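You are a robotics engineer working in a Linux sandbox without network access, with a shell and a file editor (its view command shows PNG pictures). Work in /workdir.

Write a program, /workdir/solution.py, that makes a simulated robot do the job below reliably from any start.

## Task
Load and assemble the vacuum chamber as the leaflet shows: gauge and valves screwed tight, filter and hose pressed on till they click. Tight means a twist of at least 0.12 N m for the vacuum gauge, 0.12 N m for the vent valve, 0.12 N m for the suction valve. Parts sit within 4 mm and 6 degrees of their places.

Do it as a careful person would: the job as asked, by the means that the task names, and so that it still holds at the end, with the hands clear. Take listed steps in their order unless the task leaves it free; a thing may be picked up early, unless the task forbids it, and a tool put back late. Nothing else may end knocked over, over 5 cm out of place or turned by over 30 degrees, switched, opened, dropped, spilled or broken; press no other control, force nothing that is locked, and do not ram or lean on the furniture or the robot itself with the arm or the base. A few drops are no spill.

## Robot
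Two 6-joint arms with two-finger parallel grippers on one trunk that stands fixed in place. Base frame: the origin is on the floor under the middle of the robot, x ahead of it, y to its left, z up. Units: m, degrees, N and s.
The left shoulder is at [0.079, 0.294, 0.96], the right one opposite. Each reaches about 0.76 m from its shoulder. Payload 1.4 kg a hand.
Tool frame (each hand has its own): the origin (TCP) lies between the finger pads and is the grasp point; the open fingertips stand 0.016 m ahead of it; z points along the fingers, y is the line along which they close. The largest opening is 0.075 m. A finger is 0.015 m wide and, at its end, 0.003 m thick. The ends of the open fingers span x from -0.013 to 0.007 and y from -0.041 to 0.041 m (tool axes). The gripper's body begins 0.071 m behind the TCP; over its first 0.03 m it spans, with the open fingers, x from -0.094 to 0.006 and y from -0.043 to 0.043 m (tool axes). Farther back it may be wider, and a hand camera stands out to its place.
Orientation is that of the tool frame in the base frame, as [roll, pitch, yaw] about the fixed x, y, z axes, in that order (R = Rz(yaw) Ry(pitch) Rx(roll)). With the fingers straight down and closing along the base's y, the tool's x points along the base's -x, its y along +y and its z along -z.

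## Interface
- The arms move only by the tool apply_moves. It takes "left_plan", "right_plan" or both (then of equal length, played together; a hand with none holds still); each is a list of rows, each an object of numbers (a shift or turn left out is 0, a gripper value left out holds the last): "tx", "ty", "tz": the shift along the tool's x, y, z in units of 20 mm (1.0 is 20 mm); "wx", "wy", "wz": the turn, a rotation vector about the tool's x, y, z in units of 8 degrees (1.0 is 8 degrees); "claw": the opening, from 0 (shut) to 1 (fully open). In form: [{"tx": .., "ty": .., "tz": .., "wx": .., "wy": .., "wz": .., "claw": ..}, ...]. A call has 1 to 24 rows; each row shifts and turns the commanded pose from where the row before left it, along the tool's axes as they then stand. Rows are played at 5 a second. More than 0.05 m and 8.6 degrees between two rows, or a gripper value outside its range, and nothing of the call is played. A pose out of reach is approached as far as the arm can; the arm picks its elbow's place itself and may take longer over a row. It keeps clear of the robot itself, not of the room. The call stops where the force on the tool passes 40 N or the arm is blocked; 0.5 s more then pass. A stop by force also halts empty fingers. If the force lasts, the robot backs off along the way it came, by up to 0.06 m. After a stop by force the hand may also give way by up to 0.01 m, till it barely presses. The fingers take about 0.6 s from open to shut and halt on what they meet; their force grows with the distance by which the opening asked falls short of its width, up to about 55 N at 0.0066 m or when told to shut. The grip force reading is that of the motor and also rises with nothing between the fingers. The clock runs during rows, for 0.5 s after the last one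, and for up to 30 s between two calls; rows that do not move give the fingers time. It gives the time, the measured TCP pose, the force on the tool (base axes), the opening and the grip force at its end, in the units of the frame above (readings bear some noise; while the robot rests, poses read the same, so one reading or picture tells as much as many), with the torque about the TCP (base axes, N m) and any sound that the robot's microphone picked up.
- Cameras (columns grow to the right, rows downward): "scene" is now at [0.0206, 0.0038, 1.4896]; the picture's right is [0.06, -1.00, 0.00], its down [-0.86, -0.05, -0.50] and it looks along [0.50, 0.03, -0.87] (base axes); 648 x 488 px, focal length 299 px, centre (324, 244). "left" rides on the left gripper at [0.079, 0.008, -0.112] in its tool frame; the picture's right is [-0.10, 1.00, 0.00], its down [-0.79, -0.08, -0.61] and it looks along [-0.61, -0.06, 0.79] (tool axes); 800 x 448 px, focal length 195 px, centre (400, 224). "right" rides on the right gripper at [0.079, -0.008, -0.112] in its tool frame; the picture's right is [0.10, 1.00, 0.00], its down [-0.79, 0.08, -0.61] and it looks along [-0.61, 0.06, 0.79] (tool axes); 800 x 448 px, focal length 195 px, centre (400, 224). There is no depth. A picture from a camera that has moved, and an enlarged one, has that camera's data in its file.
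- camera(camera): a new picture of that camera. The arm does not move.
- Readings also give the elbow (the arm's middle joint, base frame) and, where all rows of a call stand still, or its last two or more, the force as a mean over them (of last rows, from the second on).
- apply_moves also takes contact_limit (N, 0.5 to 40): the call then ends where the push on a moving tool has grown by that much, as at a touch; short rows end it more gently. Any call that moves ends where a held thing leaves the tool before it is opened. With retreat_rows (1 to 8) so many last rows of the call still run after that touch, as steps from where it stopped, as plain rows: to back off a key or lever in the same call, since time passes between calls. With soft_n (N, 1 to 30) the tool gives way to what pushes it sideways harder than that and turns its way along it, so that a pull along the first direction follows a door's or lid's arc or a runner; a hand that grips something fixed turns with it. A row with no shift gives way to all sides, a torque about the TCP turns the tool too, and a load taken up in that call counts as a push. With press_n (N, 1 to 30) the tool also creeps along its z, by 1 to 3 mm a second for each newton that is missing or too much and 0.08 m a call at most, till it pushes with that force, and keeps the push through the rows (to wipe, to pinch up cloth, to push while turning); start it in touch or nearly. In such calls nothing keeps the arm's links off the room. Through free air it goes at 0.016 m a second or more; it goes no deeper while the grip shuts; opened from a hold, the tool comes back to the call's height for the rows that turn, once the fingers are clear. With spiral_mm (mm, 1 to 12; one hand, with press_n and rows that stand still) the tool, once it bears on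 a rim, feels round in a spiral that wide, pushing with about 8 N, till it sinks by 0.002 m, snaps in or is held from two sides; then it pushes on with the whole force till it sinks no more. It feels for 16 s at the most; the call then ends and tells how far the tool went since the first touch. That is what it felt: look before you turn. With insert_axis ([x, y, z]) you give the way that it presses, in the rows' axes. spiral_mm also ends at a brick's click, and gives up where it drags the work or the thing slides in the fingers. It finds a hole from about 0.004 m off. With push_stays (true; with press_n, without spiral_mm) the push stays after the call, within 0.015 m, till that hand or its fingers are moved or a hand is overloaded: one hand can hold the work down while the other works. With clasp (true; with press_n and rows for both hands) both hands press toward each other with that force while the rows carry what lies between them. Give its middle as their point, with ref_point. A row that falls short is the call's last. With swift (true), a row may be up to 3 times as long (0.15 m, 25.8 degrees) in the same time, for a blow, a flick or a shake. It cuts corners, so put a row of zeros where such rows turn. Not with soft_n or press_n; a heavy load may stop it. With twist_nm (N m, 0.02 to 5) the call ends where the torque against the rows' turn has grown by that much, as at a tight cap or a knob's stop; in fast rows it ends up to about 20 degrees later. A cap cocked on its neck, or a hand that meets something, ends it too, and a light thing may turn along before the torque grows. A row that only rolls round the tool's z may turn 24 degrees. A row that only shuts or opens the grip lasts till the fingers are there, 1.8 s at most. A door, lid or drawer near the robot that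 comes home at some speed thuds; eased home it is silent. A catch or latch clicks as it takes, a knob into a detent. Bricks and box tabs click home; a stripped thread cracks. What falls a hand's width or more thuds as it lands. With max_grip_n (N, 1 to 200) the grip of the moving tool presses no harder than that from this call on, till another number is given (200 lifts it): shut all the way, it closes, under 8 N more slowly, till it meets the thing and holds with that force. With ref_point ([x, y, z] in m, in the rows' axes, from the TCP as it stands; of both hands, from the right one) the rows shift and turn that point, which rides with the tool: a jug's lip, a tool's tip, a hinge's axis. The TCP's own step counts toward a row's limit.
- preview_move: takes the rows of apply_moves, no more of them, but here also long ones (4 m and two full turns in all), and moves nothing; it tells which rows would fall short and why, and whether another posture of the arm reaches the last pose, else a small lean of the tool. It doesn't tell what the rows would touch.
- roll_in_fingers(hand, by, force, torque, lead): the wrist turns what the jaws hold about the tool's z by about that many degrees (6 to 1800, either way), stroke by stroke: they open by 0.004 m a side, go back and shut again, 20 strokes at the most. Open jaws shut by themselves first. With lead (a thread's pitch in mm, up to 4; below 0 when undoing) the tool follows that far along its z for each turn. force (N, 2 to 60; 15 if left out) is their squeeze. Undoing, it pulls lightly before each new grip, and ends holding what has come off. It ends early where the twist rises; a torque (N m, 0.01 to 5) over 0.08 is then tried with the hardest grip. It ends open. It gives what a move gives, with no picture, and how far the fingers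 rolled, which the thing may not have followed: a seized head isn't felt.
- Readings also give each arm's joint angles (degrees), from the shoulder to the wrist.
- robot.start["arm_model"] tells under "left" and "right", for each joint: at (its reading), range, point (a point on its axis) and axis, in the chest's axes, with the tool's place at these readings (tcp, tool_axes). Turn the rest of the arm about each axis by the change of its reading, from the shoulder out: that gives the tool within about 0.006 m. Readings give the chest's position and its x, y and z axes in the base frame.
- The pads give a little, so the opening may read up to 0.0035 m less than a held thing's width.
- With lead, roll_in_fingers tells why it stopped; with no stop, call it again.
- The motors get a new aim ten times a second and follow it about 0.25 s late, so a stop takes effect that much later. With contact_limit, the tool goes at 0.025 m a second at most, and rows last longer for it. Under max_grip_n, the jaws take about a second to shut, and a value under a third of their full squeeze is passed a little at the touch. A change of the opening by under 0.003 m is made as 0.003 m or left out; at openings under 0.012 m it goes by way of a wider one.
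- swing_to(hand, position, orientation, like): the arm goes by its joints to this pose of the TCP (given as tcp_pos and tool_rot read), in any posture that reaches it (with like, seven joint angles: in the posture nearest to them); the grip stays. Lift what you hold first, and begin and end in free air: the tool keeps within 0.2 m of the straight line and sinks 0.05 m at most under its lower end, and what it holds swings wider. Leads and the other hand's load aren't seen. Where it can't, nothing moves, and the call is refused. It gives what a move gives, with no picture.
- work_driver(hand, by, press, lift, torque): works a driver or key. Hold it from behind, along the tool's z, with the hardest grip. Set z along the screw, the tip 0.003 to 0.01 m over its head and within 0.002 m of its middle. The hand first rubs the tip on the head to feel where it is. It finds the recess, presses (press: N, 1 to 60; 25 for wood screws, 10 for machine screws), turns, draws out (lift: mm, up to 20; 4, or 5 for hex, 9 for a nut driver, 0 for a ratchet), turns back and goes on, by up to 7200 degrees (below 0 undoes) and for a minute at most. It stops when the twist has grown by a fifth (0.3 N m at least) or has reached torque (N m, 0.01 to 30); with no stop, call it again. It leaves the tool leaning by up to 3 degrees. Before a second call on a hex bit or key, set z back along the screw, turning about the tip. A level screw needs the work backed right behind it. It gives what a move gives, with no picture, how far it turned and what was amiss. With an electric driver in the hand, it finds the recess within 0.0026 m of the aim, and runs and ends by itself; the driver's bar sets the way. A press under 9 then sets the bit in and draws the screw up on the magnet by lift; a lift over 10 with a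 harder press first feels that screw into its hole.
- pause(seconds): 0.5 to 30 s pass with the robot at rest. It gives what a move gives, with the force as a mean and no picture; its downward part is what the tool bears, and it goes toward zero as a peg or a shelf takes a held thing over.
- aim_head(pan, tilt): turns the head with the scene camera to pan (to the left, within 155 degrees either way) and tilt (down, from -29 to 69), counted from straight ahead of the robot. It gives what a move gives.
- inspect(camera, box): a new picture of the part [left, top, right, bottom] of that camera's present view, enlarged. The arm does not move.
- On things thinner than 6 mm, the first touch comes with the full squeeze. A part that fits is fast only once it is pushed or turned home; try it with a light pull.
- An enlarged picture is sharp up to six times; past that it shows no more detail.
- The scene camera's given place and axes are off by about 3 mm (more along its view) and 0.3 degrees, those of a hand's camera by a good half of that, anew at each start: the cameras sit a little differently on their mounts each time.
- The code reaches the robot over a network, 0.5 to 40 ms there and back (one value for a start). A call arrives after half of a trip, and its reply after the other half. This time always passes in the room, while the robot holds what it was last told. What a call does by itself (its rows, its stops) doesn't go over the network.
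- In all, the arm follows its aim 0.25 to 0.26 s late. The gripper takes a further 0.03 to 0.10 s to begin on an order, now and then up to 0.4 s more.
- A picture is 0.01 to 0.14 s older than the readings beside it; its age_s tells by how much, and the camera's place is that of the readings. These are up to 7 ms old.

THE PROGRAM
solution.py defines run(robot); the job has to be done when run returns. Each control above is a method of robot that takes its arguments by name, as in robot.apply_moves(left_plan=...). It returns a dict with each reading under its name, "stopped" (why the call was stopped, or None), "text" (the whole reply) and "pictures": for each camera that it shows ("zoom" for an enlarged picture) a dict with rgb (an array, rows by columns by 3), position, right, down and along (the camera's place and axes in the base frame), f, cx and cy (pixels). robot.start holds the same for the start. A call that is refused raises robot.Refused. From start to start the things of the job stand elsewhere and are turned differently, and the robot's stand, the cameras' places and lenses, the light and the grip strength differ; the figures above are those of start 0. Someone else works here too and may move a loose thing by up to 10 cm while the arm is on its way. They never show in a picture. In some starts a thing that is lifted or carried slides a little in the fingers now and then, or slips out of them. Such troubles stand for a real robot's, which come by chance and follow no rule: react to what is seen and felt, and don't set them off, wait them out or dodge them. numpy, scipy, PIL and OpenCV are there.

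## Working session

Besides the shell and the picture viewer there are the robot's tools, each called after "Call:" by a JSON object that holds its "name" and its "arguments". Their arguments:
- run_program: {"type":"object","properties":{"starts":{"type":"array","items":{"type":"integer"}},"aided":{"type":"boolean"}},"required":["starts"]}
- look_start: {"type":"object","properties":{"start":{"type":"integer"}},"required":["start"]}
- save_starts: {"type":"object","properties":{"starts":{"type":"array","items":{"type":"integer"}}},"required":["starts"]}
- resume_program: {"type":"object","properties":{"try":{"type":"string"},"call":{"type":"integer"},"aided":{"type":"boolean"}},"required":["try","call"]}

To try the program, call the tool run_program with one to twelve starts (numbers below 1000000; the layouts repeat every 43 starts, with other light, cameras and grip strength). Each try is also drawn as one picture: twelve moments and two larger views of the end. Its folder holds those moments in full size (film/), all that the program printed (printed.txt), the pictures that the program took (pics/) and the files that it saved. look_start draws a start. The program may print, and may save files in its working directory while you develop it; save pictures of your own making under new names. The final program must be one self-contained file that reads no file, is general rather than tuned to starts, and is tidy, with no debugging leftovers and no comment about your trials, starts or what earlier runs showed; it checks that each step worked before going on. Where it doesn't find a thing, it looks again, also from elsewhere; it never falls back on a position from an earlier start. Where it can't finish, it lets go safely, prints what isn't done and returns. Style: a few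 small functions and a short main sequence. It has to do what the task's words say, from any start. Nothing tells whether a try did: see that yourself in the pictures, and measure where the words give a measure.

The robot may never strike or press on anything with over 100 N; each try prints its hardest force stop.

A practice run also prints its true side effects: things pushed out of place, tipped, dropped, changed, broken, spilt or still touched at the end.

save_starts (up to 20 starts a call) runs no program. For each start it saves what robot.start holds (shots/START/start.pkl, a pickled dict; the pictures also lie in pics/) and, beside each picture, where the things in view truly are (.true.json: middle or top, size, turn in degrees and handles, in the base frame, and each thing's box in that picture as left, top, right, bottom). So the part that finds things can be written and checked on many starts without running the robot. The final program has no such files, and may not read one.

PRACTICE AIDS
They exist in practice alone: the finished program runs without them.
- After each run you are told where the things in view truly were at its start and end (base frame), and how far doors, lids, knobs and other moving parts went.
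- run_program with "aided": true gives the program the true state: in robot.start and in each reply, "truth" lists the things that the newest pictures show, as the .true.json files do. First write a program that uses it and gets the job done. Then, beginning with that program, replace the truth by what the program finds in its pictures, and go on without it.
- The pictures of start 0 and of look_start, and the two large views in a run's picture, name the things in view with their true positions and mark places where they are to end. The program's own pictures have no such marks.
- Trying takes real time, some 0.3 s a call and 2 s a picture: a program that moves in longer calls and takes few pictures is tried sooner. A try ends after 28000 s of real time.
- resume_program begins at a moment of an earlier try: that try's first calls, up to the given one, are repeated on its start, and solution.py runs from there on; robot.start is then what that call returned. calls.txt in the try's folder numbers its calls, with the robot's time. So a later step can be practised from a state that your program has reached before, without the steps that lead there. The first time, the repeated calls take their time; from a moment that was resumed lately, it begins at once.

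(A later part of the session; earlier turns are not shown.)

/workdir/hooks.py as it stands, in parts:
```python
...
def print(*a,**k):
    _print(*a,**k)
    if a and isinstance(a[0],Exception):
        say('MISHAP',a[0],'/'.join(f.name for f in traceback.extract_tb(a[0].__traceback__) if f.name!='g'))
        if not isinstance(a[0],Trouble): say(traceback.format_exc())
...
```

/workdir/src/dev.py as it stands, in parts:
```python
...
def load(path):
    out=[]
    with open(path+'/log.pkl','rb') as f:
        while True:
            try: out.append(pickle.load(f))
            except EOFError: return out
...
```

```bash
cd /workdir && cat old/src6/j_steps.py | sed -n '/^def stud_of/,/^def wind/p'; for s in 6 2 26 27 30 25 19 31; do echo "== $s"; grep -E "inspect_place.*foot|> stand_on|> start_thread|MISHAP|DONE (g|s|v|f|c)|yaw .*/.*rel" runs/037_start$s/out.txt | awk '/base_lid/{match($0,/yaw [^,]*/); y=substr($0,RSTART,RLENGTH); next} /foot/{print $1,$2,y,substr($0,index($0,"foot")); next} /base_/{next} {print}' | awk '/start_thread/{f=1} f' | cut -c1-120 | head -32; done
```

```text
def stud_of(part, height):
    return at(*PORTS[STUDS[part.name]][:2], height)


def swing(arm, T, first, last, press=0.0, **options):
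    """Turns the tool about the vertical, from so many degrees clockwise of the pose T to so many."""
    angles = np.linspace(first, last, int(abs(last - first) / 7.8) + 2)
    return arm.play(arm.aims_along([yawed(T, -a) for a in angles], press), **options)


def stand_on(bench, part, lid, offsets):
    """Stands a fitting on its stud or nipple, with a bit of a turn to help it down; gives the arm, which still holds it."""
    arm, offset = bring(bench, part, lid, offsets)
    for _ in range(4):
        place = lid.T @ offset
        arm.line(shifted(place, -0.002 * UP) @ inv(arm.held), 0.002)
        turns = (spun(place, -spin) @ inv(arm.held) for spin in range(0, 11 if part.spare else 41, 5))
        poses = list(takewhile(lambda T: joint_room(arm.posture(T)) > 2 and crowding(arm, T, arm.width, bench.obstacles(part)) < 1, turns))
        poses = [arm.tool, *(poses or [arm.tool])]
        arm.play(arm.aims_along(poses, 3))
        arm.relax()
        if part.clicked:
            return arm
        inspect_load(bench, arm)
        inspect_chamber(bench, arm, lid)
        miss = carry(inv(lid.T @ offset), part.p)
        if length(miss[:2]) < 0.007 and miss[2] < (0.0035 if length(miss[:2]) < 0.0025 else 0.001):
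            return arm
        arm.play(arm.aims_along(poses[::-1]))
        arm.rise(0.02)
        line_up(bench, arm, lid, offset)
    raise Trouble(f'the {part.name} does not find its place on the lid')


def wind(arm, start, sweep, loose):
== 6
[299 650s] > start_thread gauge lid
[310 695s]  > stand_on right lid
[313 695s] yaw -94.9/-95.0' foot [-2.2 -5.2 66.6] true [-3.1 -8.1 67.3]
[319 707s] yaw -94.8/-95.0' foot [-0.3 -0.1 31. ] true [-1.6 -1.9 32.3]
[325 712s] yaw -92.0/-92.0' foot [-0.3  0.3 23.2] true [ 0.   0.  24.3]
[420 854s] DONE gauge cpu 279
[420 854s] > start_thread suction valve lid
[435 904s]  > stand_on right lid
[438 904s] yaw -94.0/-93.0' foot [-7.  -9.2 53.8] true [-8.1 -8.1 53.5]
[445 919s] yaw -94.0/-93.0' foot [ 0.1  0.5 34. ] true [-0.8  1.5 34.5]
[451 923s] yaw -94.2/-94.0' foot [ 0.4  0.3 27. ] true [-0.7  1.3 26.5]
[456 926s] yaw -94.0/-93.0' foot [-3.1  1.4 49.6] true [-2.9  2.4 48.5]
[463 941s] yaw -93.7/-93.0' foot [ 1.   1.2 34.3] true [ 0.1  1.8 33.5]
[467 945s] yaw -93.6/-93.0' foot [-0.2 -0.3 33.2] true [-0.9  0.8 32.5]
[473 949s] yaw -93.4/-93.0' foot [ 0.2 -0.1 27.6] true [-1.   1.  26.5]
[478 951s] yaw -93.2/-93.0' foot [ 1.7  1.  42.6] true [-0.1  1.3 42.5]
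[482 955s] yaw -93.3/-93.0' foot [-1.1 -0.7 33.9] true [-2.   0.1 33.5]
[487 963s] yaw -93.2/-93.0' foot [ 0.4  0.8 34.1] true [-1.1  1.1 33.5]
[493 967s] yaw -93.6/-93.0' foot [ 0.5  0.5 26.7] true [ 0.1  0.9 26.5]
[589 1106s] DONE suction valve cpu 309
[589 1106s] > start_thread vent valve lid
[620 1194s]  > stand_on right lid
[623 1194s] yaw -93.1/-93.0' foot [-2.9 -3.9 54.4] true [-3.6 -5.6 56.5]
[628 1202s] yaw -93.2/-93.0' foot [-0.7  0.4 32.3] true [-0.8 -1.4 34.5]
[634 1208s] yaw -93.6/-94.0' foot [ 0.   0.5 24.4] true [-0.6 -1.  25.5]
[735 1354s] DONE vent valve cpu 347
[764 1444s] > stand_on right lid
[767 1444s] yaw -93.8/-94.0' foot [ -2.6  -4.8 109.6] true [ -3.2  -6.1 111.5]
[774 1460s] yaw -93.8/-94.0' foot [-1.  -0.7 88.8] true [-1.5 -0.9 89.6]
[780 1471s] yaw -93.7/-94.0' foot [ 0.5  0.6 90.1] true [-0.6  0.  90.6]
[786 1478s] yaw -93.5/-94.0' foot [-0.4 -0.2 63.3] true [-0.7 -0.1 65.6]
[794 1487s] DONE filter cpu 380
== 2
[204 457s] > start_thread gauge lid
[224 544s] MISHAP the gauge is not where it was do_stage/attempt/attempt/screw_on/start_thread/bring/fetch/approach/insp
[237 558s] > start_thread suction valve lid
[248 619s]  > stand_on left lid
[251 619s] yaw -89.8/-89.0' foot [-9.5  2.4 53.2] true [-7.6  4.2 54.5]
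[257 631s] yaw -89.6/-89.0' foot [-0.1 -0.1 32.2] true [ 1.3  1.3 33.5]
[263 636s] yaw -89.7/-90.0' foot [-0.1 -0.5 24.9] true [ 1.4  0.2 26.5]
[362 774s] DONE suction valve cpu 248
[362 774s] > start_thread vent valve lid
[375 806s]  > stand_on right lid
[378 806s] yaw -90.8/-91.0' foot [ 5.  -1.6 57.2] true [ 4.9 -1.2 59.5]
[384 817s] yaw -90.9/-91.0' foot [-0.2 -1.  33.3] true [-0.  -0.2 35.5]
[388 822s] yaw -91.0/-91.0' foot [-0.5 -0.8 34.1] true [-1.   0.8 36.5]
[394 827s] yaw -87.3/-87.0' foot [-0.   0.3 25.6] true [-0.7  1.7 25.5]
[485 965s] DONE vent valve cpu 266
[485 965s] > start_thread gauge lid
[495 990s]  > stand_on right lid
[498 990s] yaw -87.1/-87.0' foot [ 9.3  7.2 55.3] true [10.1  5.6 56.3]
[503 998s] yaw -87.2/-87.0' foot [-0.7 -0.6 33.1] true [-0.3 -0.9 33.3]
[509 1002s] yaw -87.0/-87.0' foot [-2.   6.5 31.2] true [-0.8  6.1 31.3]
[514 1005s] yaw -87.1/-87.0' foot [-1.8 -1.1 44.4] true [-1.3 -1.9 44.3]
[519 1013s] yaw -87.2/-87.0' foot [-0.5  1.5 34.4] true [-0.2  1.1 35.3]
[524 1021s] yaw -87.1/-87.0' foot [ 1.  -1.3 32.7] true [ 0.8  0.  34.3]
[530 1032s] yaw -87.1/-87.0' foot [ 0.4  0.6 33.7] true [-0.1  1.1 34.3]
[536 1036s] yaw -86.4/-87.0' foot [-0.7  0.8 25.2] true [-0.5  0.1 25.3]
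[649 1194s] DONE gauge cpu 283
[651 1209s] MISHAP the filter is not where it was do_stage/attempt/attempt/press_on/bring/fetch/approach/inspect_part
[662 1214s] MISHAP a pose is out of the right arm's reach do_stage/attempt/attempt/attempt/attempt/close_lid/seat/bring/
[672 1246s] MISHAP a pose is out of the right arm's reach do_stage/attempt/attempt/attempt/attempt/close_lid/seat/bring/
[682 1263s] MISHAP a pose is out of the right arm's reach do_stage/attempt/attempt/attempt/attempt/close_lid/seat/bring/
[692 1294s] MISHAP a pose is out of the right arm's reach do_stage/attempt/attempt/attempt/attempt/close_lid/seat/bring/
[702 1327s] MISHAP a pose is out of the right arm's reach do_stage/attempt/attempt/attempt/attempt/close_lid/seat/bring/
== 26
[212 455s] > start_thread gauge lid
[222 507s]  > stand_on right lid
[225 507s] yaw -90.0/-90.0' foot [ 2.6 -3.9 51.4] true [ 2.  -4.  51.3]
[231 518s] yaw -90.1/-90.0' foot [-0.9  0.8 34.2] true [-1.1 -0.  34.3]
[238 533s] yaw -90.0/-90.0' foot [-0.5 -0.1 32.3] true [-0.  -1.  32.3]
[244 538s] yaw -90.2/-74.0' foot [-18.1  -2.4  25.3] true [-15.1  -2.   24.3]
[249 548s] yaw -90.2/-74.0' foot [-5.1 -0.4 50.5] true [-3.2 -1.  49.3]
[257 567s] yaw -90.3/-74.0' foot [ 0.5 -0.7 36. ] true [ 2.7  0.  34.3]
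[263 572s] yaw -90.6/-74.0' foot [-1.3  3.6 23.2] true [ 0.3  4.  23.3]
[270 580s] MISHAP the gauge is not seen on its stud do_stage/attempt/attempt/screw_on/start_thread
[283 589s] > start_thread suction valve lid
[293 660s] MISHAP no grasp on the suction valve holds up to a close look do_stage/attempt/attempt/screw_on/start_thread/
[306 670s] > start_thread vent valve lid
[318 731s]  > stand_on right lid
[321 731s] yaw -90.1/-74.0' foot [ 3.4 -2.6 57.6] true [ 5.5 -4.9 59.5]
[326 739s] yaw -89.8/-74.0' foot [-0.6 -1.2 34.6] true [ 0.4 -2.1 35.5]
[330 743s] yaw -89.7/-74.0' foot [-0.3 -0.2 35. ] true [ 1.3 -1.3 35.5]
[336 748s] yaw -90.1/-74.0' foot [ 6.9 -0.5 22.8] true [ 6.5 -2.9 21.5]
[341 752s] yaw -90.2/-74.0' foot [ 1.  -0.2 47.8] true [ 1.6 -1.8 46.5]
[345 756s] yaw -90.4/-74.0' foot [-1.1  0.5 35.1] true [ 1.7 -0.7 34.5]
[349 760s] yaw -90.3/-74.0' foot [ 0.7  0.2 34.8] true [ 1.6 -0.8 34.5]
[355 766s] yaw -90.4/-74.0' foot [ 5.2  2.1 30.8] true [ 4.7 -0.7 29.5]
[360 769s] yaw -90.2/-74.0' foot [ 1.1  2.2 50.2] true [ 1.6  1.1 48.5]
[365 777s] yaw -90.3/-74.0' foot [ 0.4  0.7 33.7] true [ 1.6  0.2 32.5]
[371 782s] yaw -90.4/-74.0' foot [ 1.7  3.3 30.3] true [ 2.7  0.4 29.5]
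[376 786s] yaw -90.5/-74.0' foot [-0.5  1.  47.9] true [ 0.7  0.4 45.5]
[380 790s] yaw -90.4/-74.0' foot [-1.   0.3 32.8] true [ 0.7 -0.7 31.5]
[384 794s] yaw -90.4/-74.0' foot [ 0.1  0.6 33.5] true [ 1.7  0.3 32.5]
[390 800s] yaw -90.6/-74.0' foot [ 1.8  2.6 30.1] true [ 3.8  0.5 29.5]
[392 803s] MISHAP the vent valve does not find its place on the lid do_stage/attempt/attempt/screw_on/start_thread/stand
[412 860s] > start_thread gauge lid
[421 881s]  > stand_on right lid
== 27
[312 697s] > start_thread gauge lid
[323 756s]  > stand_on left lid
[326 756s] yaw -95.4/-95.0' foot [-2.9 -7.1 44.8] true [-2.7 -6.  45.3]
[332 767s] yaw -95.4/-95.0' foot [-0.1  1.5 33.4] true [-1.5  2.1 33.3]
[340 786s] yaw -95.4/-95.0' foot [ 0.6  0.3 31.9] true [-0.3  0.2 32.3]
[346 791s] yaw -95.2/-73.0' foot [-19.7  -3.5  24.7] true [-21.9  -3.8  25.3]
[350 794s] yaw -95.2/-73.0' foot [ 3.2  5.6 49.3] true [ 4.6  3.7 51.3]
[350 794s] MISHAP the lid is not where it was do_stage/attempt/attempt/screw_on/start_thread/stand_on/line_up/inspect_pl
[373 847s] > start_thread suction valve lid
[373 847s] MISHAP no hand can get at the suction valve do_stage/attempt/attempt/shift_aside
[382 865s] > start_thread vent valve lid
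[392 918s]  > stand_on right lid
[395 918s] yaw -95.6/-73.0' foot [ 5.9  0.9 51.7] true [ 6.3  2.2 53.5]
[400 926s] yaw -95.5/-73.0' foot [-0.9 -0.3 33.9] true [-1.6  0.4 35.5]
[406 937s] yaw -95.5/-73.0' foot [-0.5 -0.7 33.9] true [-0.6  0.5 35.5]
[412 942s] yaw -96.2/-73.0' foot [ 2.  -4.5 16.8] true [ 1.1 -2.9 17.5]
[420 948s] MISHAP the vent valve is not seen on its stud do_stage/attempt/attempt/screw_on/start_thread
== 30
[233 510s] > start_thread gauge lid
[243 564s]  > stand_on right lid
[246 564s] yaw -86.6/-86.0' foot [ 3.1 -2.7 59.9] true [ 1.2 -2.  58.3]
[252 575s] yaw -87.0/-87.0' foot [-3.8  4.4 33. ] true [-2.9  3.2 32.3]
[261 597s] yaw -87.7/-87.0' foot [-0.7 -1.3 29.4] true [-0.9 -1.9 29.3]
[270 619s] yaw -87.8/-87.0' foot [ 0.4  0.8 34.4] true [ 0.2  0.  34.3]
[276 625s] yaw -87.8/-73.0' foot [-15.7  -2.   26.1] true [-13.9  -1.4  25.3]
[281 634s] yaw -88.8/-73.0' foot [-1.3 -3.2 45.3] true [-0.9 -3.  45.3]
[286 642s] yaw -88.7/-73.0' foot [-1.6 -0.8 33.6] true [-0.7 -1.  33.3]
[294 660s] yaw -88.8/-73.0' foot [-0.6 -0.  34.4] true [ 0.2  0.  34.3]
[300 666s] yaw -89.3/-73.0' foot [-3.   4.4 23.2] true [-2.3  4.  24.3]
[307 673s] MISHAP the gauge is not seen on its stud do_stage/attempt/attempt/screw_on/start_thread
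[318 675s] > start_thread suction valve lid
[318 675s] MISHAP a pose is out of the right arm's reach do_stage/attempt/attempt/screw_on/start_thread/bring/fetch/appr
[329 707s] > start_thread vent valve lid
[329 707s] MISHAP a pose is out of the right arm's reach do_stage/attempt/attempt/screw_on/start_thread/bring/fetch/appr
[340 739s] > start_thread gauge lid
[340 739s] MISHAP no hand can get at the gauge do_stage/attempt/attempt/shift_aside
[351 771s] > start_thread suction valve lid
[351 771s] MISHAP a pose is out of the right arm's reach do_stage/attempt/attempt/screw_on/start_thread/bring/fetch/appr
[362 803s] > start_thread vent valve lid
[362 803s] MISHAP a pose is out of the right arm's reach do_stage/attempt/attempt/screw_on/start_thread/bring/fetch/appr
[373 835s] > start_thread gauge lid
[373 835s] MISHAP a pose is out of the right arm's reach do_stage/attempt/attempt/screw_on/start_thread/bring/fetch/appr
== 25
[282 651s] > start_thread gauge lid
[293 709s]  > stand_on left lid
[296 709s] yaw -89.3/-89.0' foot [-5.6 -1.2 45.5] true [-4.4 -1.9 45.3]
[303 724s] yaw -89.4/-89.0' foot [ 0.6  0.6 33.5] true [ 0.6 -0.  33.3]
[309 730s] yaw -88.2/-75.0' foot [-14.8   0.7  23.4] true [-13.3  -1.6  25.3]
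[314 739s] yaw -88.7/-74.0' foot [ 5.6  3.1 44.4] true [ 4.3  0.9 47.3]
[320 750s] yaw -88.6/-74.0' foot [-0.5  1.  33.9] true [-1.7 -1.9 37.3]
[324 754s] yaw -88.6/-74.0' foot [-2.2  0.8 34.9] true [-2.7 -1.9 37.3]
[329 762s] yaw -88.7/-74.0' foot [ 0.6 -0.8 31.8] true [ 0.2 -3.  34.3]
[335 767s] yaw -87.8/-74.0' foot [ 0.4  1.7 19.5] true [ 1.1 -1.  21.3]
[342 774s] MISHAP the gauge is not seen on its stud do_stage/attempt/attempt/screw_on/start_thread
[356 784s] > start_thread suction valve lid
[388 903s]  > stand_on left lid
[391 903s] yaw -88.0/-74.0' foot [-3.5  4.3 55.8] true [-2.4  3.8 57.5]
[400 925s] yaw -87.8/-74.0' foot [-0.2 -1.3 32.7] true [ 1.3 -1.2 33.5]
[408 944s] yaw -87.7/-74.0' foot [-0.7 -0.6 34.3] true [ 1.3 -0.1 35.5]
[414 949s] yaw -87.3/-74.0' foot [-1.9 -4.8 27.6] true [-1.  -3.7 29.5]
[419 952s] yaw -86.3/-74.0' foot [-3.3  1.2 49.3] true [-2.3  1.2 50.5]
[426 967s] yaw -86.1/-74.0' foot [ 0.8 -1.7 34.6] true [ 2.5 -1.  35.5]
[430 971s] yaw -86.1/-74.0' foot [ 0.1  0.1 33.5] true [ 1.5  0.2 34.5]
[436 976s] yaw -87.0/-74.0' foot [-0.3 -5.8 28.3] true [-1.2 -4.5 29.5]
[441 979s] yaw -86.6/-74.0' foot [-2.   2.1 47.6] true [-1.1  2.9 47.5]
[445 983s] yaw -86.5/-74.0' foot [ 0.9 -0.5 34.3] true [ 1.7 -0.2 34.5]
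[450 991s] yaw -86.3/-74.0' foot [ 1.2 -0.6 31.6] true [ 1.6 -0.1 32.5]
[457 1005s] yaw -86.1/-74.0' foot [-0.8  0.8 34. ] true [-0.4  1.3 35.5]
[463 1011s] yaw -86.8/-74.0' foot [-1.8 -5.6 27.4] true [-2.4 -4.2 29.5]
[480 1035s] MISHAP the suction valve has left its stud do_stage/attempt/attempt/screw_on/tighten
[493 1043s] > start_thread vent valve lid
[505 1103s]  > stand_on left lid
[508 1103s] yaw -86.3/-74.0' foot [ 0.3  1.4 53.7] true [-1.   2.9 53.5]
[515 1118s] yaw -86.1/-74.0' foot [-0.8 -0.4 32.3] true [-1.2  0.8 32.5]
[521 1123s] yaw -86.8/-74.0' foot [ 2.4  2.  28.8] true [ 2.1  2.1 29.5]
== 19
[299 701s] > start_thread gauge lid
[310 759s]  > stand_on left lid
[313 759s] yaw -90.8/-90.0' foot [ 2.5 -4.4 55.8] true [ 2.3 -4.  56.3]
[319 770s] yaw -90.9/-90.0' foot [ 0.2  0.7 35.7] true [ 0.1  1.  36.3]
[325 776s] yaw -91.3/-72.0' foot [-16.6  -5.6  25.7] true [-18.2  -2.4  23.3]
[330 779s] yaw -91.4/-72.0' foot [-2.9 -0.1 49. ] true [-5.4  2.9 49.3]
[334 783s] yaw -91.4/-72.0' foot [ 0.5  0.4 34.4] true [-0.5  2.  34.3]
[340 789s] yaw -91.4/-72.0' foot [-0.6  0.4 21.7] true [-1.4  2.  23.3]
[348 796s] MISHAP the gauge is not seen on its stud do_stage/attempt/attempt/screw_on/start_thread
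[362 810s] > start_thread suction valve lid
[375 879s] MISHAP the suction valve has slipped out of the fingers do_stage/attempt/attempt/screw_on/start_thread/bring/
[389 890s] > start_thread vent valve lid
[401 953s]  > stand_on left lid
[404 953s] yaw -92.4/-72.0' foot [ 4.5 -5.4 51. ] true [ 4.  -5.8 52.5]
[411 968s] yaw -92.5/-72.0' foot [ 1.3  0.4 34.7] true [ 1.8 -0.8 35.5]
[416 975s] yaw -92.4/-72.0' foot [ 0.1  0.1 33.8] true [ 0.8 -1.9 35.5]
[422 981s] yaw -92.6/-72.0' foot [ 4.5 -1.4 20.6] true [ 4.9 -1.7 21.5]
[430 988s] MISHAP the vent valve is not seen on its stud do_stage/attempt/attempt/screw_on/start_thread
[446 1036s] > start_thread gauge lid
[457 1064s]  > stand_on left lid
[460 1064s] yaw -93.1/-72.0' foot [-0.5 -3.6 55.8] true [-0.8 -4.  56.3]
[465 1072s] yaw -93.3/-72.0' foot [-0.9  0.6 33.1] true [-1.3  1.  34.3]
[471 1083s] yaw -93.5/-72.0' foot [-0.6  0.7 32.7] true [-1.5  1.  33.3]
[477 1089s] yaw -93.2/-72.0' foot [-0.2  3.5 23. ] true [-0.3  3.1 24.3]
[484 1095s] MISHAP the gauge is not seen on its stud do_stage/attempt/attempt/screw_on/start_thread
[497 1103s] > start_thread suction valve lid
[529 1232s]  > stand_on left lid
[532 1232s] yaw -93.5/-72.0' foot [ 2.4 -1.5 51. ] true [ 1.4 -4.  54.5]
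[537 1240s] yaw -93.6/-72.0' foot [-0.3 -0.7 34.2] true [-0.6 -3.2 37.5]
[543 1245s] yaw -94.1/-72.0' foot [-0.5 -7.5 19. ] true [ 1.  -8.5 21.5]
[548 1249s] yaw -95.5/-72.0' foot [ 1.1 -2.3 47.4] true [ 0.4 -4.7 50.5]
[552 1253s] yaw -95.7/-72.0' foot [ 0.4 -0.6 34.5] true [-0.7 -3.  38.5]
== 31
[246 541s] > start_thread gauge lid
[257 592s]  > stand_on right lid
[260 592s] yaw -90.6/-91.0' foot [ 2.9  1.3 55.3] true [ 2.4  1.  55.3]
[266 603s] yaw -90.6/-91.0' foot [ 0.6  0.9 35.3] true [ 0.4  1.  35.3]
[270 608s] yaw -90.7/-91.0' foot [-0.4 -0.3 34.1] true [-0.7 -1.  33.3]
[276 613s] yaw -90.3/-76.0' foot [-17.7  -1.3  25. ] true [-14.2  -2.1  25.3]
[281 622s] yaw -89.8/-76.0' foot [-4.4 -6.3 46. ] true [-2.9 -6.  45.3]
[285 626s] yaw -89.7/-76.0' foot [ 0.5  0.4 35.3] true [ 2.3  1.  33.3]
[291 631s] yaw -88.6/-76.0' foot [ 1.1  3.5 22.9] true [ 2.5  5.  21.3]
[299 638s] MISHAP the gauge is not seen on its stud do_stage/attempt/attempt/screw_on/start_thread
[312 647s] > start_thread suction valve lid
[324 708s] MISHAP no hand can take the suction valve toward its place do_stage/attempt/attempt/screw_on/start_thread/bri
[337 716s] > start_thread vent valve lid
[367 831s]  > stand_on right lid
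[370 831s] yaw -87.2/-76.0' foot [ 4.5  2.5 53.2] true [ 4.2  0.4 53.5]
[376 843s] yaw -87.2/-76.0' foot [-0.5 -0.6 32.2] true [-0.9 -2.4 32.5]
[382 848s] yaw -86.1/-76.0' foot [ 0.3 -0.4 29.1] true [ 0.5 -2.4 29.5]
[387 851s] yaw -86.3/-76.0' foot [-2.4 -2.  44.4] true [-3.5 -4.  44.5]
[391 856s] yaw -86.3/-76.0' foot [ 0.4  0.6 32.6] true [-0.2 -0.1 32.5]
[397 861s] yaw -85.8/-76.0' foot [ 1.7  2.7 29.4] true [ 1.7  1.3 29.5]
[402 864s] yaw -86.7/-76.0' foot [ 1.6  2.3 44.3] true [ 0.1  1.2 43.5]
[407 872s] yaw -86.8/-76.0' foot [ 1.1  1.3 34.2] true [ 0.   0.3 34.5]
[413 883s] yaw -86.9/-76.0' foot [ 0.4 -0.6 33.8] true [-0.  -1.7 33.5]
[419 888s] yaw -85.8/-76.0' foot [ 0.6  0.7 29.1] true [ 0.5 -1.6 29.5]
[424 891s] yaw -86.2/-76.0' foot [-1.7 -1.6 46.7] true [-2.4 -3.1 46.5]
[428 896s] yaw -86.4/-76.0' foot [-0.6  0.4 34.1] true [-1.2 -1.1 34.5]
[434 901s] yaw -85.5/-76.0' foot [ 2.   0.7 29.7] true [ 1.4 -1.  29.5]
[436 904s] MISHAP the vent valve does not find its place on the lid do_stage/attempt/attempt/screw_on/start_thread/stand
[457 961s] > start_thread gauge lid
[468 987s]  > stand_on right lid
[471 987s] yaw -86.2/-76.0' foot [ 1.4 -0.2 58. ] true [ 1.7  0.  58.3]
[476 995s] yaw -86.1/-76.0' foot [ 1.3  0.1 34.1] true [ 1.8  0.  34.3]
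```

```bash
cd /workdir && awk '/DONE gauge/{f=1} f' runs/037_start2/out.txt | cut -c1-220 | head -50; echo; echo ==30; awk '/\[300 /{f=1} f' runs/037_start30/out.txt | cut -c1-220 | head -40
```

```text
[649 1194s] DONE gauge cpu 283
[649 1194s] STATE 649 filter
[649 1194s] > approach filter
[651 1209s]   TROUBLE in inspect_part the filter is not where it was
[651 1209s]  < inspect_part right filter ('f0651_part_filter.jpg [0.1]', '[ 1.5 -7.4  0.4] tilt 93/94')
[651 1209s]  TROUBLE in approach the filter is not where it was
[651 1209s] < approach ? TypeError("'NoneType' object is not subscriptable")
[651 1209s] MISHAP the filter is not where it was do_stage/attempt/attempt/press_on/bring/fetch/approach/inspect_part
[651 1209s] > clear_hands
[662 1214s]  < search 
[662 1214s]  < search filter 0.34 [279.7 -97.    5. ] tilt 121/94
[662 1214s] < survey pump ? leaf 11 lid 26 pot 7 hold 7 filt 296 coup 6
[662 1214s] STATE 662 coupler
[662 1214s] STATE 662 lid
[662 1214s] > approach lid
[662 1214s]  TROUBLE in approach a pose is out of the right arm's reach
[662 1214s] < approach ? TypeError("'NoneType' object is not subscriptable")
[662 1214s] MISHAP a pose is out of the right arm's reach do_stage/attempt/attempt/attempt/attempt/close_lid/seat/bring/fetch/approach/hover/travel
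[662 1214s] > clear_hands
[672 1246s]  < search 
[672 1246s] < survey pump ? leaf 12 lid 24 pot 7 hold 7 filt 297 coup 6
[672 1246s] STATE 672 filter
[672 1246s] STATE 672 lid
[672 1246s] > approach lid
[672 1246s]  TROUBLE in approach a pose is out of the right arm's reach
[672 1246s] < approach ? TypeError("'NoneType' object is not subscriptable")
[672 1246s] MISHAP a pose is out of the right arm's reach do_stage/attempt/attempt/attempt/attempt/close_lid/seat/bring/fetch/approach/hover/travel
[672 1246s] > clear_hands
[682 1263s]  < search 
[682 1263s]  < search lid 0.40 [ 18.5 -18.    1.3] tilt 0/7
[682 1263s]  < search filter 0.37 [133.8 -26.7   3.6] tilt 110/94
[682 1263s] < survey pump ? leaf 11 lid 25 pot 7 hold 8 filt 136 coup 6
[682 1263s] STATE 682 coupler
[682 1263s] STATE 682 lid
[682 1263s] > look_from left
[682 1263s]  TROUBLE in look_from a pose is out of the right arm's reach
[682 1263s] > look_from right
[682 1263s]  TROUBLE in look_from a pose is out of the right arm's reach
[682 1263s] > look_from left
[682 1263s]  TROUBLE in look_from a pose is out of the right arm's reach
[682 1263s] > look_from right
[682 1263s]  TROUBLE in look_from a pose is out of the right arm's reach
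[682 1263s] > look_from left
[682 1263s]  TROUBLE in look_from a pose is out of the right arm's reach
[682 1263s] > look_from right
[682 1263s]  TROUBLE in look_from a pose is out of the right arm's reach
[682 1263s] > approach lid
[682 1263s]  TROUBLE in approach a pose is out of the right arm's reach
[682 1263s] < approach ? TypeError("'NoneType' object is not subscriptable")
[682 1263s] MISHAP a pose is out of the right arm's reach do_stage/attempt/attempt/attempt/attempt/close_lid/seat/bring/fetch/approach/hover/travel

==30
[300 666s]   < inspect_place right lid foot [-3.   4.4 23.2] true [-2.3  4.  24.3]
[307 673s]    TROUBLE in inspect_chamber the lid is not where it was
[307 673s]   < inspect_chamber right lid ('f0307_base_lid.jpg [0.1, 0.0, 0.0, 0.0, 0.0, 0.0, 0.13]', '[-5.4  1.7  3.3] tilt 0/0', 'yaw -89.3/-73.0', None)
[307 673s]   TROUBLE in sits the lid is not where it was
[307 673s]  < sits right gauge lid (None, 'f0307_sits_gauge.jpg [0.13]', '[-0.4 25.4 12.5] tilt 0/68', array([-0., -0.,  0.]))
[307 673s]  TROUBLE in start_thread the gauge is not seen on its stud
[307 673s] MISHAP the gauge is not seen on its stud do_stage/attempt/attempt/screw_on/start_thread
[307 673s] > clear_hands
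[318 675s]  < search 
[318 675s]  < search gauge 0.31 [ 75.9  -3.6 -97.8] tilt 63/68
[318 675s]  < search filter 0.31 [-7.7 -0.9  3.5] tilt 109/92
[318 675s] < survey pump ? leaf 9 pot 5 hold 665 gaug 75 suct 4 vent 6 filt 7 coup 7
[318 675s] STATE 318 suction valve
[318 675s] > start_thread suction valve lid
[318 675s]  > approach suction valve
[318 675s]   TROUBLE in approach a pose is out of the right arm's reach
[318 675s]  < approach ? TypeError("'NoneType' object is not subscriptable")
[318 675s]  TROUBLE in start_thread a pose is out of the right arm's reach
[318 675s] MISHAP a pose is out of the right arm's reach do_stage/attempt/attempt/screw_on/start_thread/bring/fetch/approach/hover/travel
[318 675s] > clear_hands
[320 707s]  TEXT heard: thud
[329 707s]  < search 
[329 707s]  < search gauge 0.27 [-214.9  169.1   -0.6] tilt 174/176
[329 707s] < survey pump ? leaf 11 pot 5 hold 654 gaug 273 suct 3 vent 6 filt 3 coup 7
[329 707s] STATE 329 vent valve
[329 707s] > start_thread vent valve lid
[329 707s]  > approach vent valve
[329 707s]   TROUBLE in approach a pose is out of the right arm's reach
[329 707s]  < approach ? TypeError("'NoneType' object is not subscriptable")
[329 707s]  TROUBLE in start_thread a pose is out of the right arm's reach
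[329 707s] MISHAP a pose is out of the right arm's reach do_stage/attempt/attempt/screw_on/start_thread/bring/fetch/approach/hover/park/travel
[329 707s] > clear_hands
[340 739s]  < search 
[340 739s]  < search gauge 0.28 [165.3  93.4  -3. ] tilt 72/180
[340 739s] < survey pump ? leaf 11 pot 5 hold 655 gaug 189 suct 3 vent 6 filt 3 coup 7
[340 739s] STATE 340 gauge
[340 739s] > look_from left
[340 739s]  TROUBLE in look_from a pose is out of the right arm's reach
[340 739s] > look_from right
[340 739s]  TROUBLE in look_from a pose is out of the right arm's reach
```

```bash
cd /workdir && sed -n '/^def travel/,$p' src/g_plan.py; sed -n '1,/^def match/p' src/h_find.py; sed -n '/^def match/,/^def colour_share/p' src/h_find.py | head -12
```

```text
def travel(bench, arm, goal, opening=None):
    """Takes the tool to the goal, over whatever stands in the way."""
    start, end = arm.posture(arm.tool), arm.posture(goal)
    if start is None or joint_room(end) < 0.5:
        raise Trouble(f'a pose is out of the {arm.hand} arm\'s reach')
    obstacles, wide = bench.obstacles(arm.load), max(arm.width, opening or 0)
    ends = [(arm.pose(q)[:3, 3], way_free(arm, q, wide, obstacles)) for q in (start, end)]
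    best, shortfall = None, np.inf
    leans, top = (5, 15, 28) if arm.load and arm.load.level else [90], max(p[2] for p, _ in ends)
    for lean, ahead, rise in product(leans, (0, 0.29), (None, 0, 0.03, 0.06, 0.09, 0.12, 0.16, 0.2)):
        over = [lifted(arm, shifted(T, [max(0, ahead - T[0, 3]), 0, 0]), top + rise, lean) for T in (arm.tool, goal) if rise is not None]
        path = None if any(q is None for q in over) else route(arm, [start, *over, end], lean)
        if path:
            needs = [min(0.03, *(free + 0.25 * length(arm.pose(q)[:3, 3] - p) - 0.004 for p, free in ends)) for q in path]
            lack = max(need - way_free(arm, q, wide, obstacles) for q, need in zip(path, needs))
            best, shortfall = (path, lack) if lack < shortfall else (best, shortfall)
        if shortfall <= 0:
            break
    if shortfall > 0.02:
        raise Trouble(f'the {arm.hand} arm finds no free way')
    arm.lag = np.zeros(6)
    stopped = arm.play([chain(arm.hand, q)[0] for q in best + best[-1:] * 2], opening)
    if stopped:
        raise Trouble(f'the {arm.hand} arm was stopped: {stopped}')


def park(bench, *arms):
    for arm in arms or bench.arms:
        goal = arm.pose(PARKED * [SIDE[arm.hand], 1, 1, 1, 1, 1])
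        if gap(arm.tool, goal)[0] > 0.03:
            travel(bench, arm, goal)
# ---------------------------------------------------------------- finding the parts

CELL = 0.002
CLEAR = 0.42
PERCHES = {'pot': [], 'carrier': [6], 'first cup': [10], 'second cup': [10], 'gasket': [74.5], 'lid': [83], 'filter': [100, 150], 'coupler': [100, 150]}


def likeness(picture, pixels, colours):
    """For each of these colours, how much each of a grid of pixels looks like it (0 to 1)."""
    seen, maps = picture.inside(pixels, 1), picture.sample(pixels) - picture.cast
    grey = seen & (np.abs(maps[..., 1:]) < 0.12).all(-1)
    maps[..., 0] = np.clip(maps[..., 0] - np.median(maps[grey, 0] if grey.any() else maps[..., 0]), -0.65, 0.75)

    def like(colour):
        if colour == 'edge':
            return np.tanh(8 * np.hypot(*np.gradient(maps[..., 0])))
        mean, width = np.float32(COLOURS[colour])
        return np.exp(-0.5 * (((maps - mean) / width) ** 2).sum(-1))
    return {colour: like(colour) * seen for colour in colours}


def square(middle, pitch, half):
    return middle + pitch * np.stack(np.meshgrid(*[np.arange(-half, half + 1)] * 2), -1)


def plan_view(picture, z, colour):
    """The points of a grid over the bench at that height, and how much each looks like this colour."""
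    points = np.stack(np.meshgrid(np.arange(0.12, 0.86, CELL), np.arange(-0.64, 0.74, CELL), [z], indexing='ij'), -1)[:, :, 0]
    small = picture.reduced(picture.on_level(picture.size / 2, z), 1.6 / CELL)
    return points, likeness(small, small.project(points), [colour])[colour]


def unblocked(picture, points, blockers):
    """Which of these points are seen with none of the blockers on the line of sight."""
    rays = unit(points - picture.camera.p).reshape(-1, 3)
    return np.all([np.ones(len(rays), bool), *(body.hit(picture.camera.p, rays)[0] > 8 for body in blockers)], 0).reshape(points.shape[:-1])


def patches(picture, mark, floor, blockers):
    """Where the picture shows patches like this mark, the clearest first."""
    colour, height, inner, outer, _ = mark
    points, like = plan_view(picture, floor + height / 1000, colour)
    n = int((outer + 12) / 1000 / CELL)
    r = np.hypot(*np.mgrid[-n:n + 1, -n:n + 1]) * CELL * 1000
    within, around = (r >= inner) & (r <= outer), (r > outer + 3) & (r < outer + 12)
    response = cv2.filter2D(like, -1, within / within.sum() - 0.5 * around / around.sum(), borderType=cv2.BORDER_CONSTANT)
    peaks = (response == ndimage.maximum_filter(response, min(n, 20) - 2)) & (response > 0.06)
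    points = points[peaks][np.argsort(-response[peaks])]
    return points[unblocked(picture, points, blockers)]


def trace(picture, part, T, grid):
    """For each colour of the part, which pixels of the grid would show it."""
    colours = Body(T, part.solids).hit(picture.camera.p, picture.rays(grid.reshape(-1, 2)))[1].reshape(*grid.shape[:2], 3)
    return {c: np.float32((colours == COLOURS[c][0]).all(-1)) for c in part.colours}


def paint(picture, part, T, grid):
    """A quicker trace for parts without hollows."""
    labels, eye = np.full(grid.shape[:2], 99, np.uint8), carry(inv(T), picture.camera.p)
    for solid in part.solids if part.level else sorted(part.solids, key=lambda s: -length(s.corners.mean(0) - eye)):
        cells = (picture.project(carry(T, solid.corners)) - grid[0, 0]) / (grid[1, 1] - grid[0, 0])
        cv2.fillConvexPoly(labels, cv2.convexHull(np.int32(cells * 16)), list(COLOURS).index(solid.colour), shift=4)
    return {c: np.float32(labels == list(COLOURS).index(c)) for c in part.colours}


def in_view(picture, grid, point, blockers):
    """Which pixels of a grid show what is as far off as this point."""
    eye, rays = picture.camera.p, picture.rays(grid.reshape(-1, 2))
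    return np.all([picture.inside(grid).ravel(), *(body.hit(eye, rays)[0] > length(point - eye) for body in blockers)], 0).reshape(grid.shape[:2])


def match(picture, part, centre, turns, reach, blockers):
def match(picture, part, centre, turns, reach, blockers):
    """The pose within reach of centre, in one of these orientations, in which the part's colours match best."""
    cell = part.radius / 24
    picture = picture.reduced(centre, 2 / cell)
    middle, pitch, slack = picture.project(centre), cell * picture.scale(centre), int(reach / cell)
    grid, wider = square(middle, pitch, 30), square(middle, pitch, 30 + slack)
    shown = part.level or in_view(picture, wider[::2, ::2], centre, blockers).repeat(2, 0).repeat(2, 1)[:-1, :-1]
    like = {colour: np.where(shown, seen, np.float32(0.25)) for colour, seen in likeness(picture, wider, part.colours).items()}
    best, strict = (-np.inf, None), part.level and part.holds
    for R in turns:
        masks = (trace if len(turns) == 1 else paint)(picture, part, frame(R, centre - R @ part.pivot), grid)
        areas = [(cv2.matchTemplate(like[c], mask, cv2.TM_CCORR), mask.sum() + 1e-3) for c, mask in masks.items()]
```

```bash
cd /workdir && awk '/\[6[2-4][0-9] /' runs/037_start2/out.txt | cut -c1-220 | tail -24; cat > q1.py <<'E'
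import sys; sys.path.insert(0,'src')
import dev, numpy as np
L=dev.load('runs/'+sys.argv[1]); a,b=int(sys.argv[2]),int(sys.argv[3]); h=sys.argv[4]
for i,c in enumerate(L[a:b],a):
    n,k,r=c[0],c[1],c[2]
    k={x:(len(v),v[-1].get('claw')) if x.endswith('plan') else v for x,v in k.items() if x not in('box',)}
    if n in('inspect','camera'): continue
    print(i,n,k,np.round(np.array(r[h+'_tcp_pos'])*1000),r[h+'_tool_rot'],'w',r[h+'_width'],'q',r[h+'_joint angles'],'F',r[h+'_wrist_force'],r.get('stopped'))
E
grep -n "def load" -A8 src/dev.py; python q1.py 037_start2 628 653 right; python q1.py 037_start30 300 321 right
```

```text
[629 1174s]  < wind right ('at 895 +177', False, 'w 46.7', '-0.7/0.05 -0.6/0.06 -0.6/0.07 -1.2/0.14 -1.3/0.13 -1.4/0.15 -1.6/0.23 -1.9/0.23', None)
[633 1181s]  < inspect_chamber right lid ('f0633_base_lid.jpg [0.56, 0.0, 0.36, 0.0, 0.0, 0.09, 0.54]', '[ 2.2 -5.  22.3] tilt 0/0', 'yaw -85.7/-86.0', None)
[641 1189s]  < wind right ('at 1072 +9', True, 'w 46.4', '-0.5/0.24 -1.9/0.50 -3.3/0.60', None)
[647 1194s]  < inspect_chamber right lid ('f0647_base_lid.jpg [0.47, 0.0, 0.0, 0.0, 0.0, 0.0, 0.74]', '[-0.1 -6.8 22.2] tilt 0/0', 'yaw -87.5/-88.0', None)
[648 1194s] < sits right gauge lid (True, 'f0648_sits_gauge.jpg [0.67]', '[-0.4 -5.8  1.7] tilt 0/0', array([-0.5, -0.4,  0. ]))
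[649 1194s] > true_up lid
[649 1194s] DONE gauge cpu 283
[649 1194s] STATE 649 filter
[649 1194s] > approach filter
23:def load(path):
24-    out=[]
25-    with open(path+'/log.pkl','rb') as f:
26-        while True:
27-            try: out.append(pickle.load(f))
28-            except EOFError: return out
29-def pics(path,upto=1e9,since=0):
30-    import cv2,glob
31-    files=sorted(glob.glob(path+'/pics/*.png'),key=lambda f:int(f.split('/')[-1].split('_')[0])); out=[]; last=NoneTraceback (most recent call last):
  File "/workdir/q1.py", line 5, in <module>
    n,k,r=c[0],c[1],c[2]
          ~^^^
KeyError: 0
Traceback (most recent call last):
  File "/workdir/q1.py", line 5, in <module>
    n,k,r=c[0],c[1],c[2]
          ~^^^
KeyError: 0
```

```bash
cd /workdir && sed -n 1,22p src/dev.py; cat > q1.py <<'E'
import sys; sys.path.insert(0,'src')
import dev, numpy as np
L=dev.load('runs/'+sys.argv[1]); a,b=int(sys.argv[2]),int(sys.argv[3]); h=sys.argv[4]
print(L[a].keys())
E
python q1.py 037_start2 628 653 right
```

```text
"""development helpers: logging proxy"""
import pickle, time, numpy as np
np.set_printoptions(precision=4,suppress=True,linewidth=170)
class Log:
    def __init__(self, robot):
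        self._r=robot; self.start=robot.start; self.Refused=robot.Refused; self.n=0; self.npic=0
        self.f=open('log.pkl','wb'); self.tag=''; self.t=0; self.truth=robot.start.get('truth') or []; self.peak=''
        self._dump('start',{},robot.start)
    def _dump(self,name,k,r):
        c={a:b for a,b in r.items() if a!='pictures'}
        c['pictures']={a:{x:y for x,y in b.items() if x!='rgb'} for a,b in r.get('pictures',{}).items()}
        pickle.dump(dict(n=self.n,call=name,args=k,reply=c,npic=self.npic,tag=self.tag,real=time.time()),self.f); self.f.flush()
    def __getattr__(self,name):
        fn=getattr(self._r,name)
        def call(**k):
            r=fn(**k); self.n+=1; self.last=r; self.t=r.get('time_s',self.t)
            if r.get('pictures') and r.get('truth'): self.truth=r['truth']+[t for t in self.truth if t['name'] not in [u['name'] for u in r['truth']]]
            if name=='apply_moves' and len(k.get('left_plan',k.get('right_plan')))>3:
                h='left' if 'left_plan' in k else 'right'; self.peak='F %s M %s'%(r[h+'_wrist_force'],r[h+'_moment'])
            if r.get('pictures'): self.npic+=1
            self._dump(name,k,r); return r
        return call
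dict_keys(['n', 'call', 'args', 'reply', 'npic', 'tag', 'real'])
```

```bash
cd /workdir && cat > q1.py <<'E'
import sys; sys.path.insert(0,'src')
import dev, numpy as np
L=dev.load('runs/'+sys.argv[1]); a,b=int(sys.argv[2]),int(sys.argv[3]); h=sys.argv[4]; names=sys.argv[5:]
for c in L[a:b]:
    n,k,r=c['call'],c['args'],c['reply']
    k=' '.join('%s'%((len(v),round(v[-1].get('claw',-1),2)),) if x.endswith('plan') else '%s=%s'%(x[:5],v) for x,v in k.items() if x not in('box','position','orientation','like'))
    if n in('inspect','camera'):
        T=[(t['name'][-5:],(np.array(t['centre'])*1000).round().astype(int).tolist(),t['yaw'],t['tilt']) for t in r.get('truth') or [] if any(x in t['name'] for x in names)]
        if T: print(c['n'],*T)
        continue
    print(c['n'],k,np.round(np.array(r[h+'_tcp_pos'])*1000),np.round(r[h+'_tool_rot']),'w',r[h+'_width'],'q',np.delete(r[h+'_joint angles'],2).round(),'F',np.round(r[h+'_wrist_force']),r.get('stopped') or '')
E
python q1.py 037_start2 628 653 right lid gauge; python q1.py 037_start30 300 321 right lid gauge
```

```text
628 (1, -1) [421. -58. 880.] [-180.    0.  155.] w 0.0467 q [29. 45. 64. 70. 90. 54.] F [-2. -1.  6.] 
629 (1, -1) [421. -58. 880.] [180.   0. 152.] w 0.0467 q [29. 45. 65. 70. 90. 57.] F [3. 1. 8.] 
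630 (1, -1) [421. -57. 882.] [180.  -0. 152.] w 0.0467 q [29. 45. 64. 70. 90. 57.] F [0. 1. 1.] 
631 (2, 0.91) max_g=200 [420. -56. 881.] [180.  -0. 153.] w 0.0678 q [29. 45. 64. 70. 90. 57.] F [ 0. -1. -1.] 
632 (23, -1) [424. -57. 885.] [-180.   -1.  -31.] w 0.0678 q [  40.   35.   81.   64.   91. -110.] F [-3. -2. -1.] 
633 ('r lid', [367, -65, 842], -86.0, 0) ('gauge', [423, -61, 867], -136.0, 0)
634 (1, -1) [425. -56. 888.] [-180.   -1.  -31.] w 0.0678 q [  40.   35.   80.   64.   91. -110.] F [-0.  0. -1.] 
635 (2, -1) [425. -56. 886.] [-180.   -1.  -31.] w 0.0678 q [  40.   35.   80.   64.   91. -109.] F [-1. -0.  1.] 
636 (1, -1) [424. -56. 885.] [-180.   -1.  -31.] w 0.0678 q [  40.   35.   80.   64.   91. -110.] F [ 2.  2. -0.] 
637 (2, 0.0) max_g=45 [424. -56. 885.] [-180.   -1.  -31.] w 0.0467 q [  40.   35.   81.   64.   91. -110.] F [3. 2. 0.] 
638 (1, -1) [423. -55. 883.] [-180.   -1.  -31.] w 0.0467 q [  40.   35.   80.   64.   91. -110.] F [-2. -2.  9.] 
639 (1, -1) [423. -56. 883.] [180.  -0. -35.] w 0.0467 q [  40.   36.   79.   65.   90. -105.] F [-1. -2.  8.] 
640 (1, -1) [423. -55. 882.] [180.  -0. -38.] w 0.0467 q [  40.   37.   78.   66.   90. -102.] F [-3. -5.  8.] 
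641 (1, -1) [422. -56. 882.] [180.  -1. -40.] w 0.0464 q [  40.   38.   77.   66.   91. -100.] F [-2. -3.  8.] 
642 (1, -1) [423. -56. 884.] [180.  -1. -40.] w 0.0464 q [  40.   38.   77.   66.   91. -100.] F [ 0. -0.  1.] 
643 (2, 0.91) max_g=200 [424. -56. 884.] [180.  -1. -40.] w 0.0686 q [  40.   38.   77.   66.   91. -100.] F [ 1.  0. -0.] 
644 (11, -1) [424. -57. 886.] [-179.   -0. -121.] w 0.0686 q [ 36.  50.  54.  75.  91. -23.] F [-0. -1.  0.] 
645 (3, -1) [422. -57. 905.] [-179.   -0. -121.] w 0.0686 q [ 37.  51.  49.  80.  92. -23.] F [-5. -3. -2.] 
646 ('r lid', [366, -63, 842], -88.0, 0) ('gauge', [422, -61, 867], -145.0, 0)
647 ('r lid', [366, -63, 842], -88.0, 0) ('gauge', [422, -61, 867], -145.0, 0)
648 ('r lid', [366, -63, 842], -88.0, 0) ('gauge', [422, -61, 867], -145.0, 0)
649 ('r lid', [366, -63, 842], -88.0, 0) ('gauge', [422, -61, 867], -145.0, 0)
650 (19, 0.55) [ 551. -415.  838.] [-176.    9. -154.] w 0.0467 q [-11.  60.  46.  65.  88. -36.] F [-8.  2. 11.] 
651 ('r lid', [513, -374, 779], -143.0, 7) ('gauge', [549, -417, 803], -180.0, 7)
652 (1, -1) [ 552. -416.  841.] [-176.    9. -154.] w 0.0467 q [-11.  60.  44.  66.  88. -37.] F [5. 0. 4.] 
300 ('r lid', [424, 85, 842], -73.0, 0) ('gauge', [484, 88, 870], 142.0, 2)
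301 (8, -1) [485.  80. 877.] [-175.   35. -172.] w 0.0462 q [ 46.  59.  42.  53. 115.  35.] F [-5. -6.  3.] 
302 (1, -1) [486.  80. 878.] [-175.   35. -172.] w 0.0462 q [ 46.  60.  40.  54. 115.  35.] F [3. 3. 0.] 
303 (1, -1) [486.  80. 878.] [-175.   34. -172.] w 0.0462 q [ 46.  61.  39.  55. 115.  35.] F [-0. -1. -0.] 
304 (2, 0.78) max_g=200 [486.  80. 878.] [-175.   34. -172.] w 0.0581 q [ 46.  61.  39.  55. 115.  35.] F [-1. -0.  0.] 
305 (4, -1) [486.  80. 900.] [-174.   33. -172.] w 0.0581 q [ 46.  69.  18.  70. 115.  34.] F [ 0. -1.  0.] 
306 ('r lid', [424, 85, 842], -73.0, 0) ('gauge', [475, 61, 859], 126.0, 68)
307 ('r lid', [424, 85, 842], -73.0, 0) ('gauge', [475, 62, 859], 125.0, 68)
308 (1, -1) [481.  73. 879.] [-171.   31. -170.] w 0.0581 q [ 47.  71.  18.  71. 116.  34.] F [2. 2. 4.] 
309 (2, 0.93) max_g=200 [482.  74. 878.] [-171.   31. -170.] w 0.0701 q [ 47.  70.  20.  70. 116.  34.] F [1. 0. 4.] 
310 ('r lid', [424, 85, 842], -73.0, 0) ('gauge', [473, 31, 858], 84.0, 68)
311 ('r lid', [424, 85, 842], -73.0, 0) ('gauge', [473, 31, 858], 84.0, 68)
312 ('r lid', [424, 85, 842], -73.0, 0) ('gauge', [473, 31, 858], 84.0, 68)
313 ('r lid', [424, 85, 842], -73.0, 0) ('gauge', [473, 31, 858], 84.0, 68)
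314 ('r lid', [424, 85, 842], -73.0, 0) ('gauge', [473, 31, 858], 84.0, 68)
315 ('r lid', [424, 85, 842], -73.0, 0) ('gauge', [473, 31, 858], 84.0, 68)
316 ('r lid', [424, 85, 842], -73.0, 0) ('gauge', [473, 31, 858], 84.0, 68)
317 ('r lid', [424, 85, 842], -73.0, 0) ('gauge', [473, 31, 858], 84.0, 68)
318 ('r lid', [424, 85, 842], -73.0, 0) ('gauge', [473, 31, 858], 84.0, 68)
319 (1, -1) [483.  71. 877.] [-169.   32. -170.] w 0.0701 q [ 47.  71.  18.  71. 117.  34.] F [-1. -2.  2.] 
320 (2, 1.0) max_g=200 [477.  66. 865.] [-168.   30. -169.] w 0.075 q [ 47.  72.  18.  72. 117.  35.] F [-2. -2.  1.] 
```

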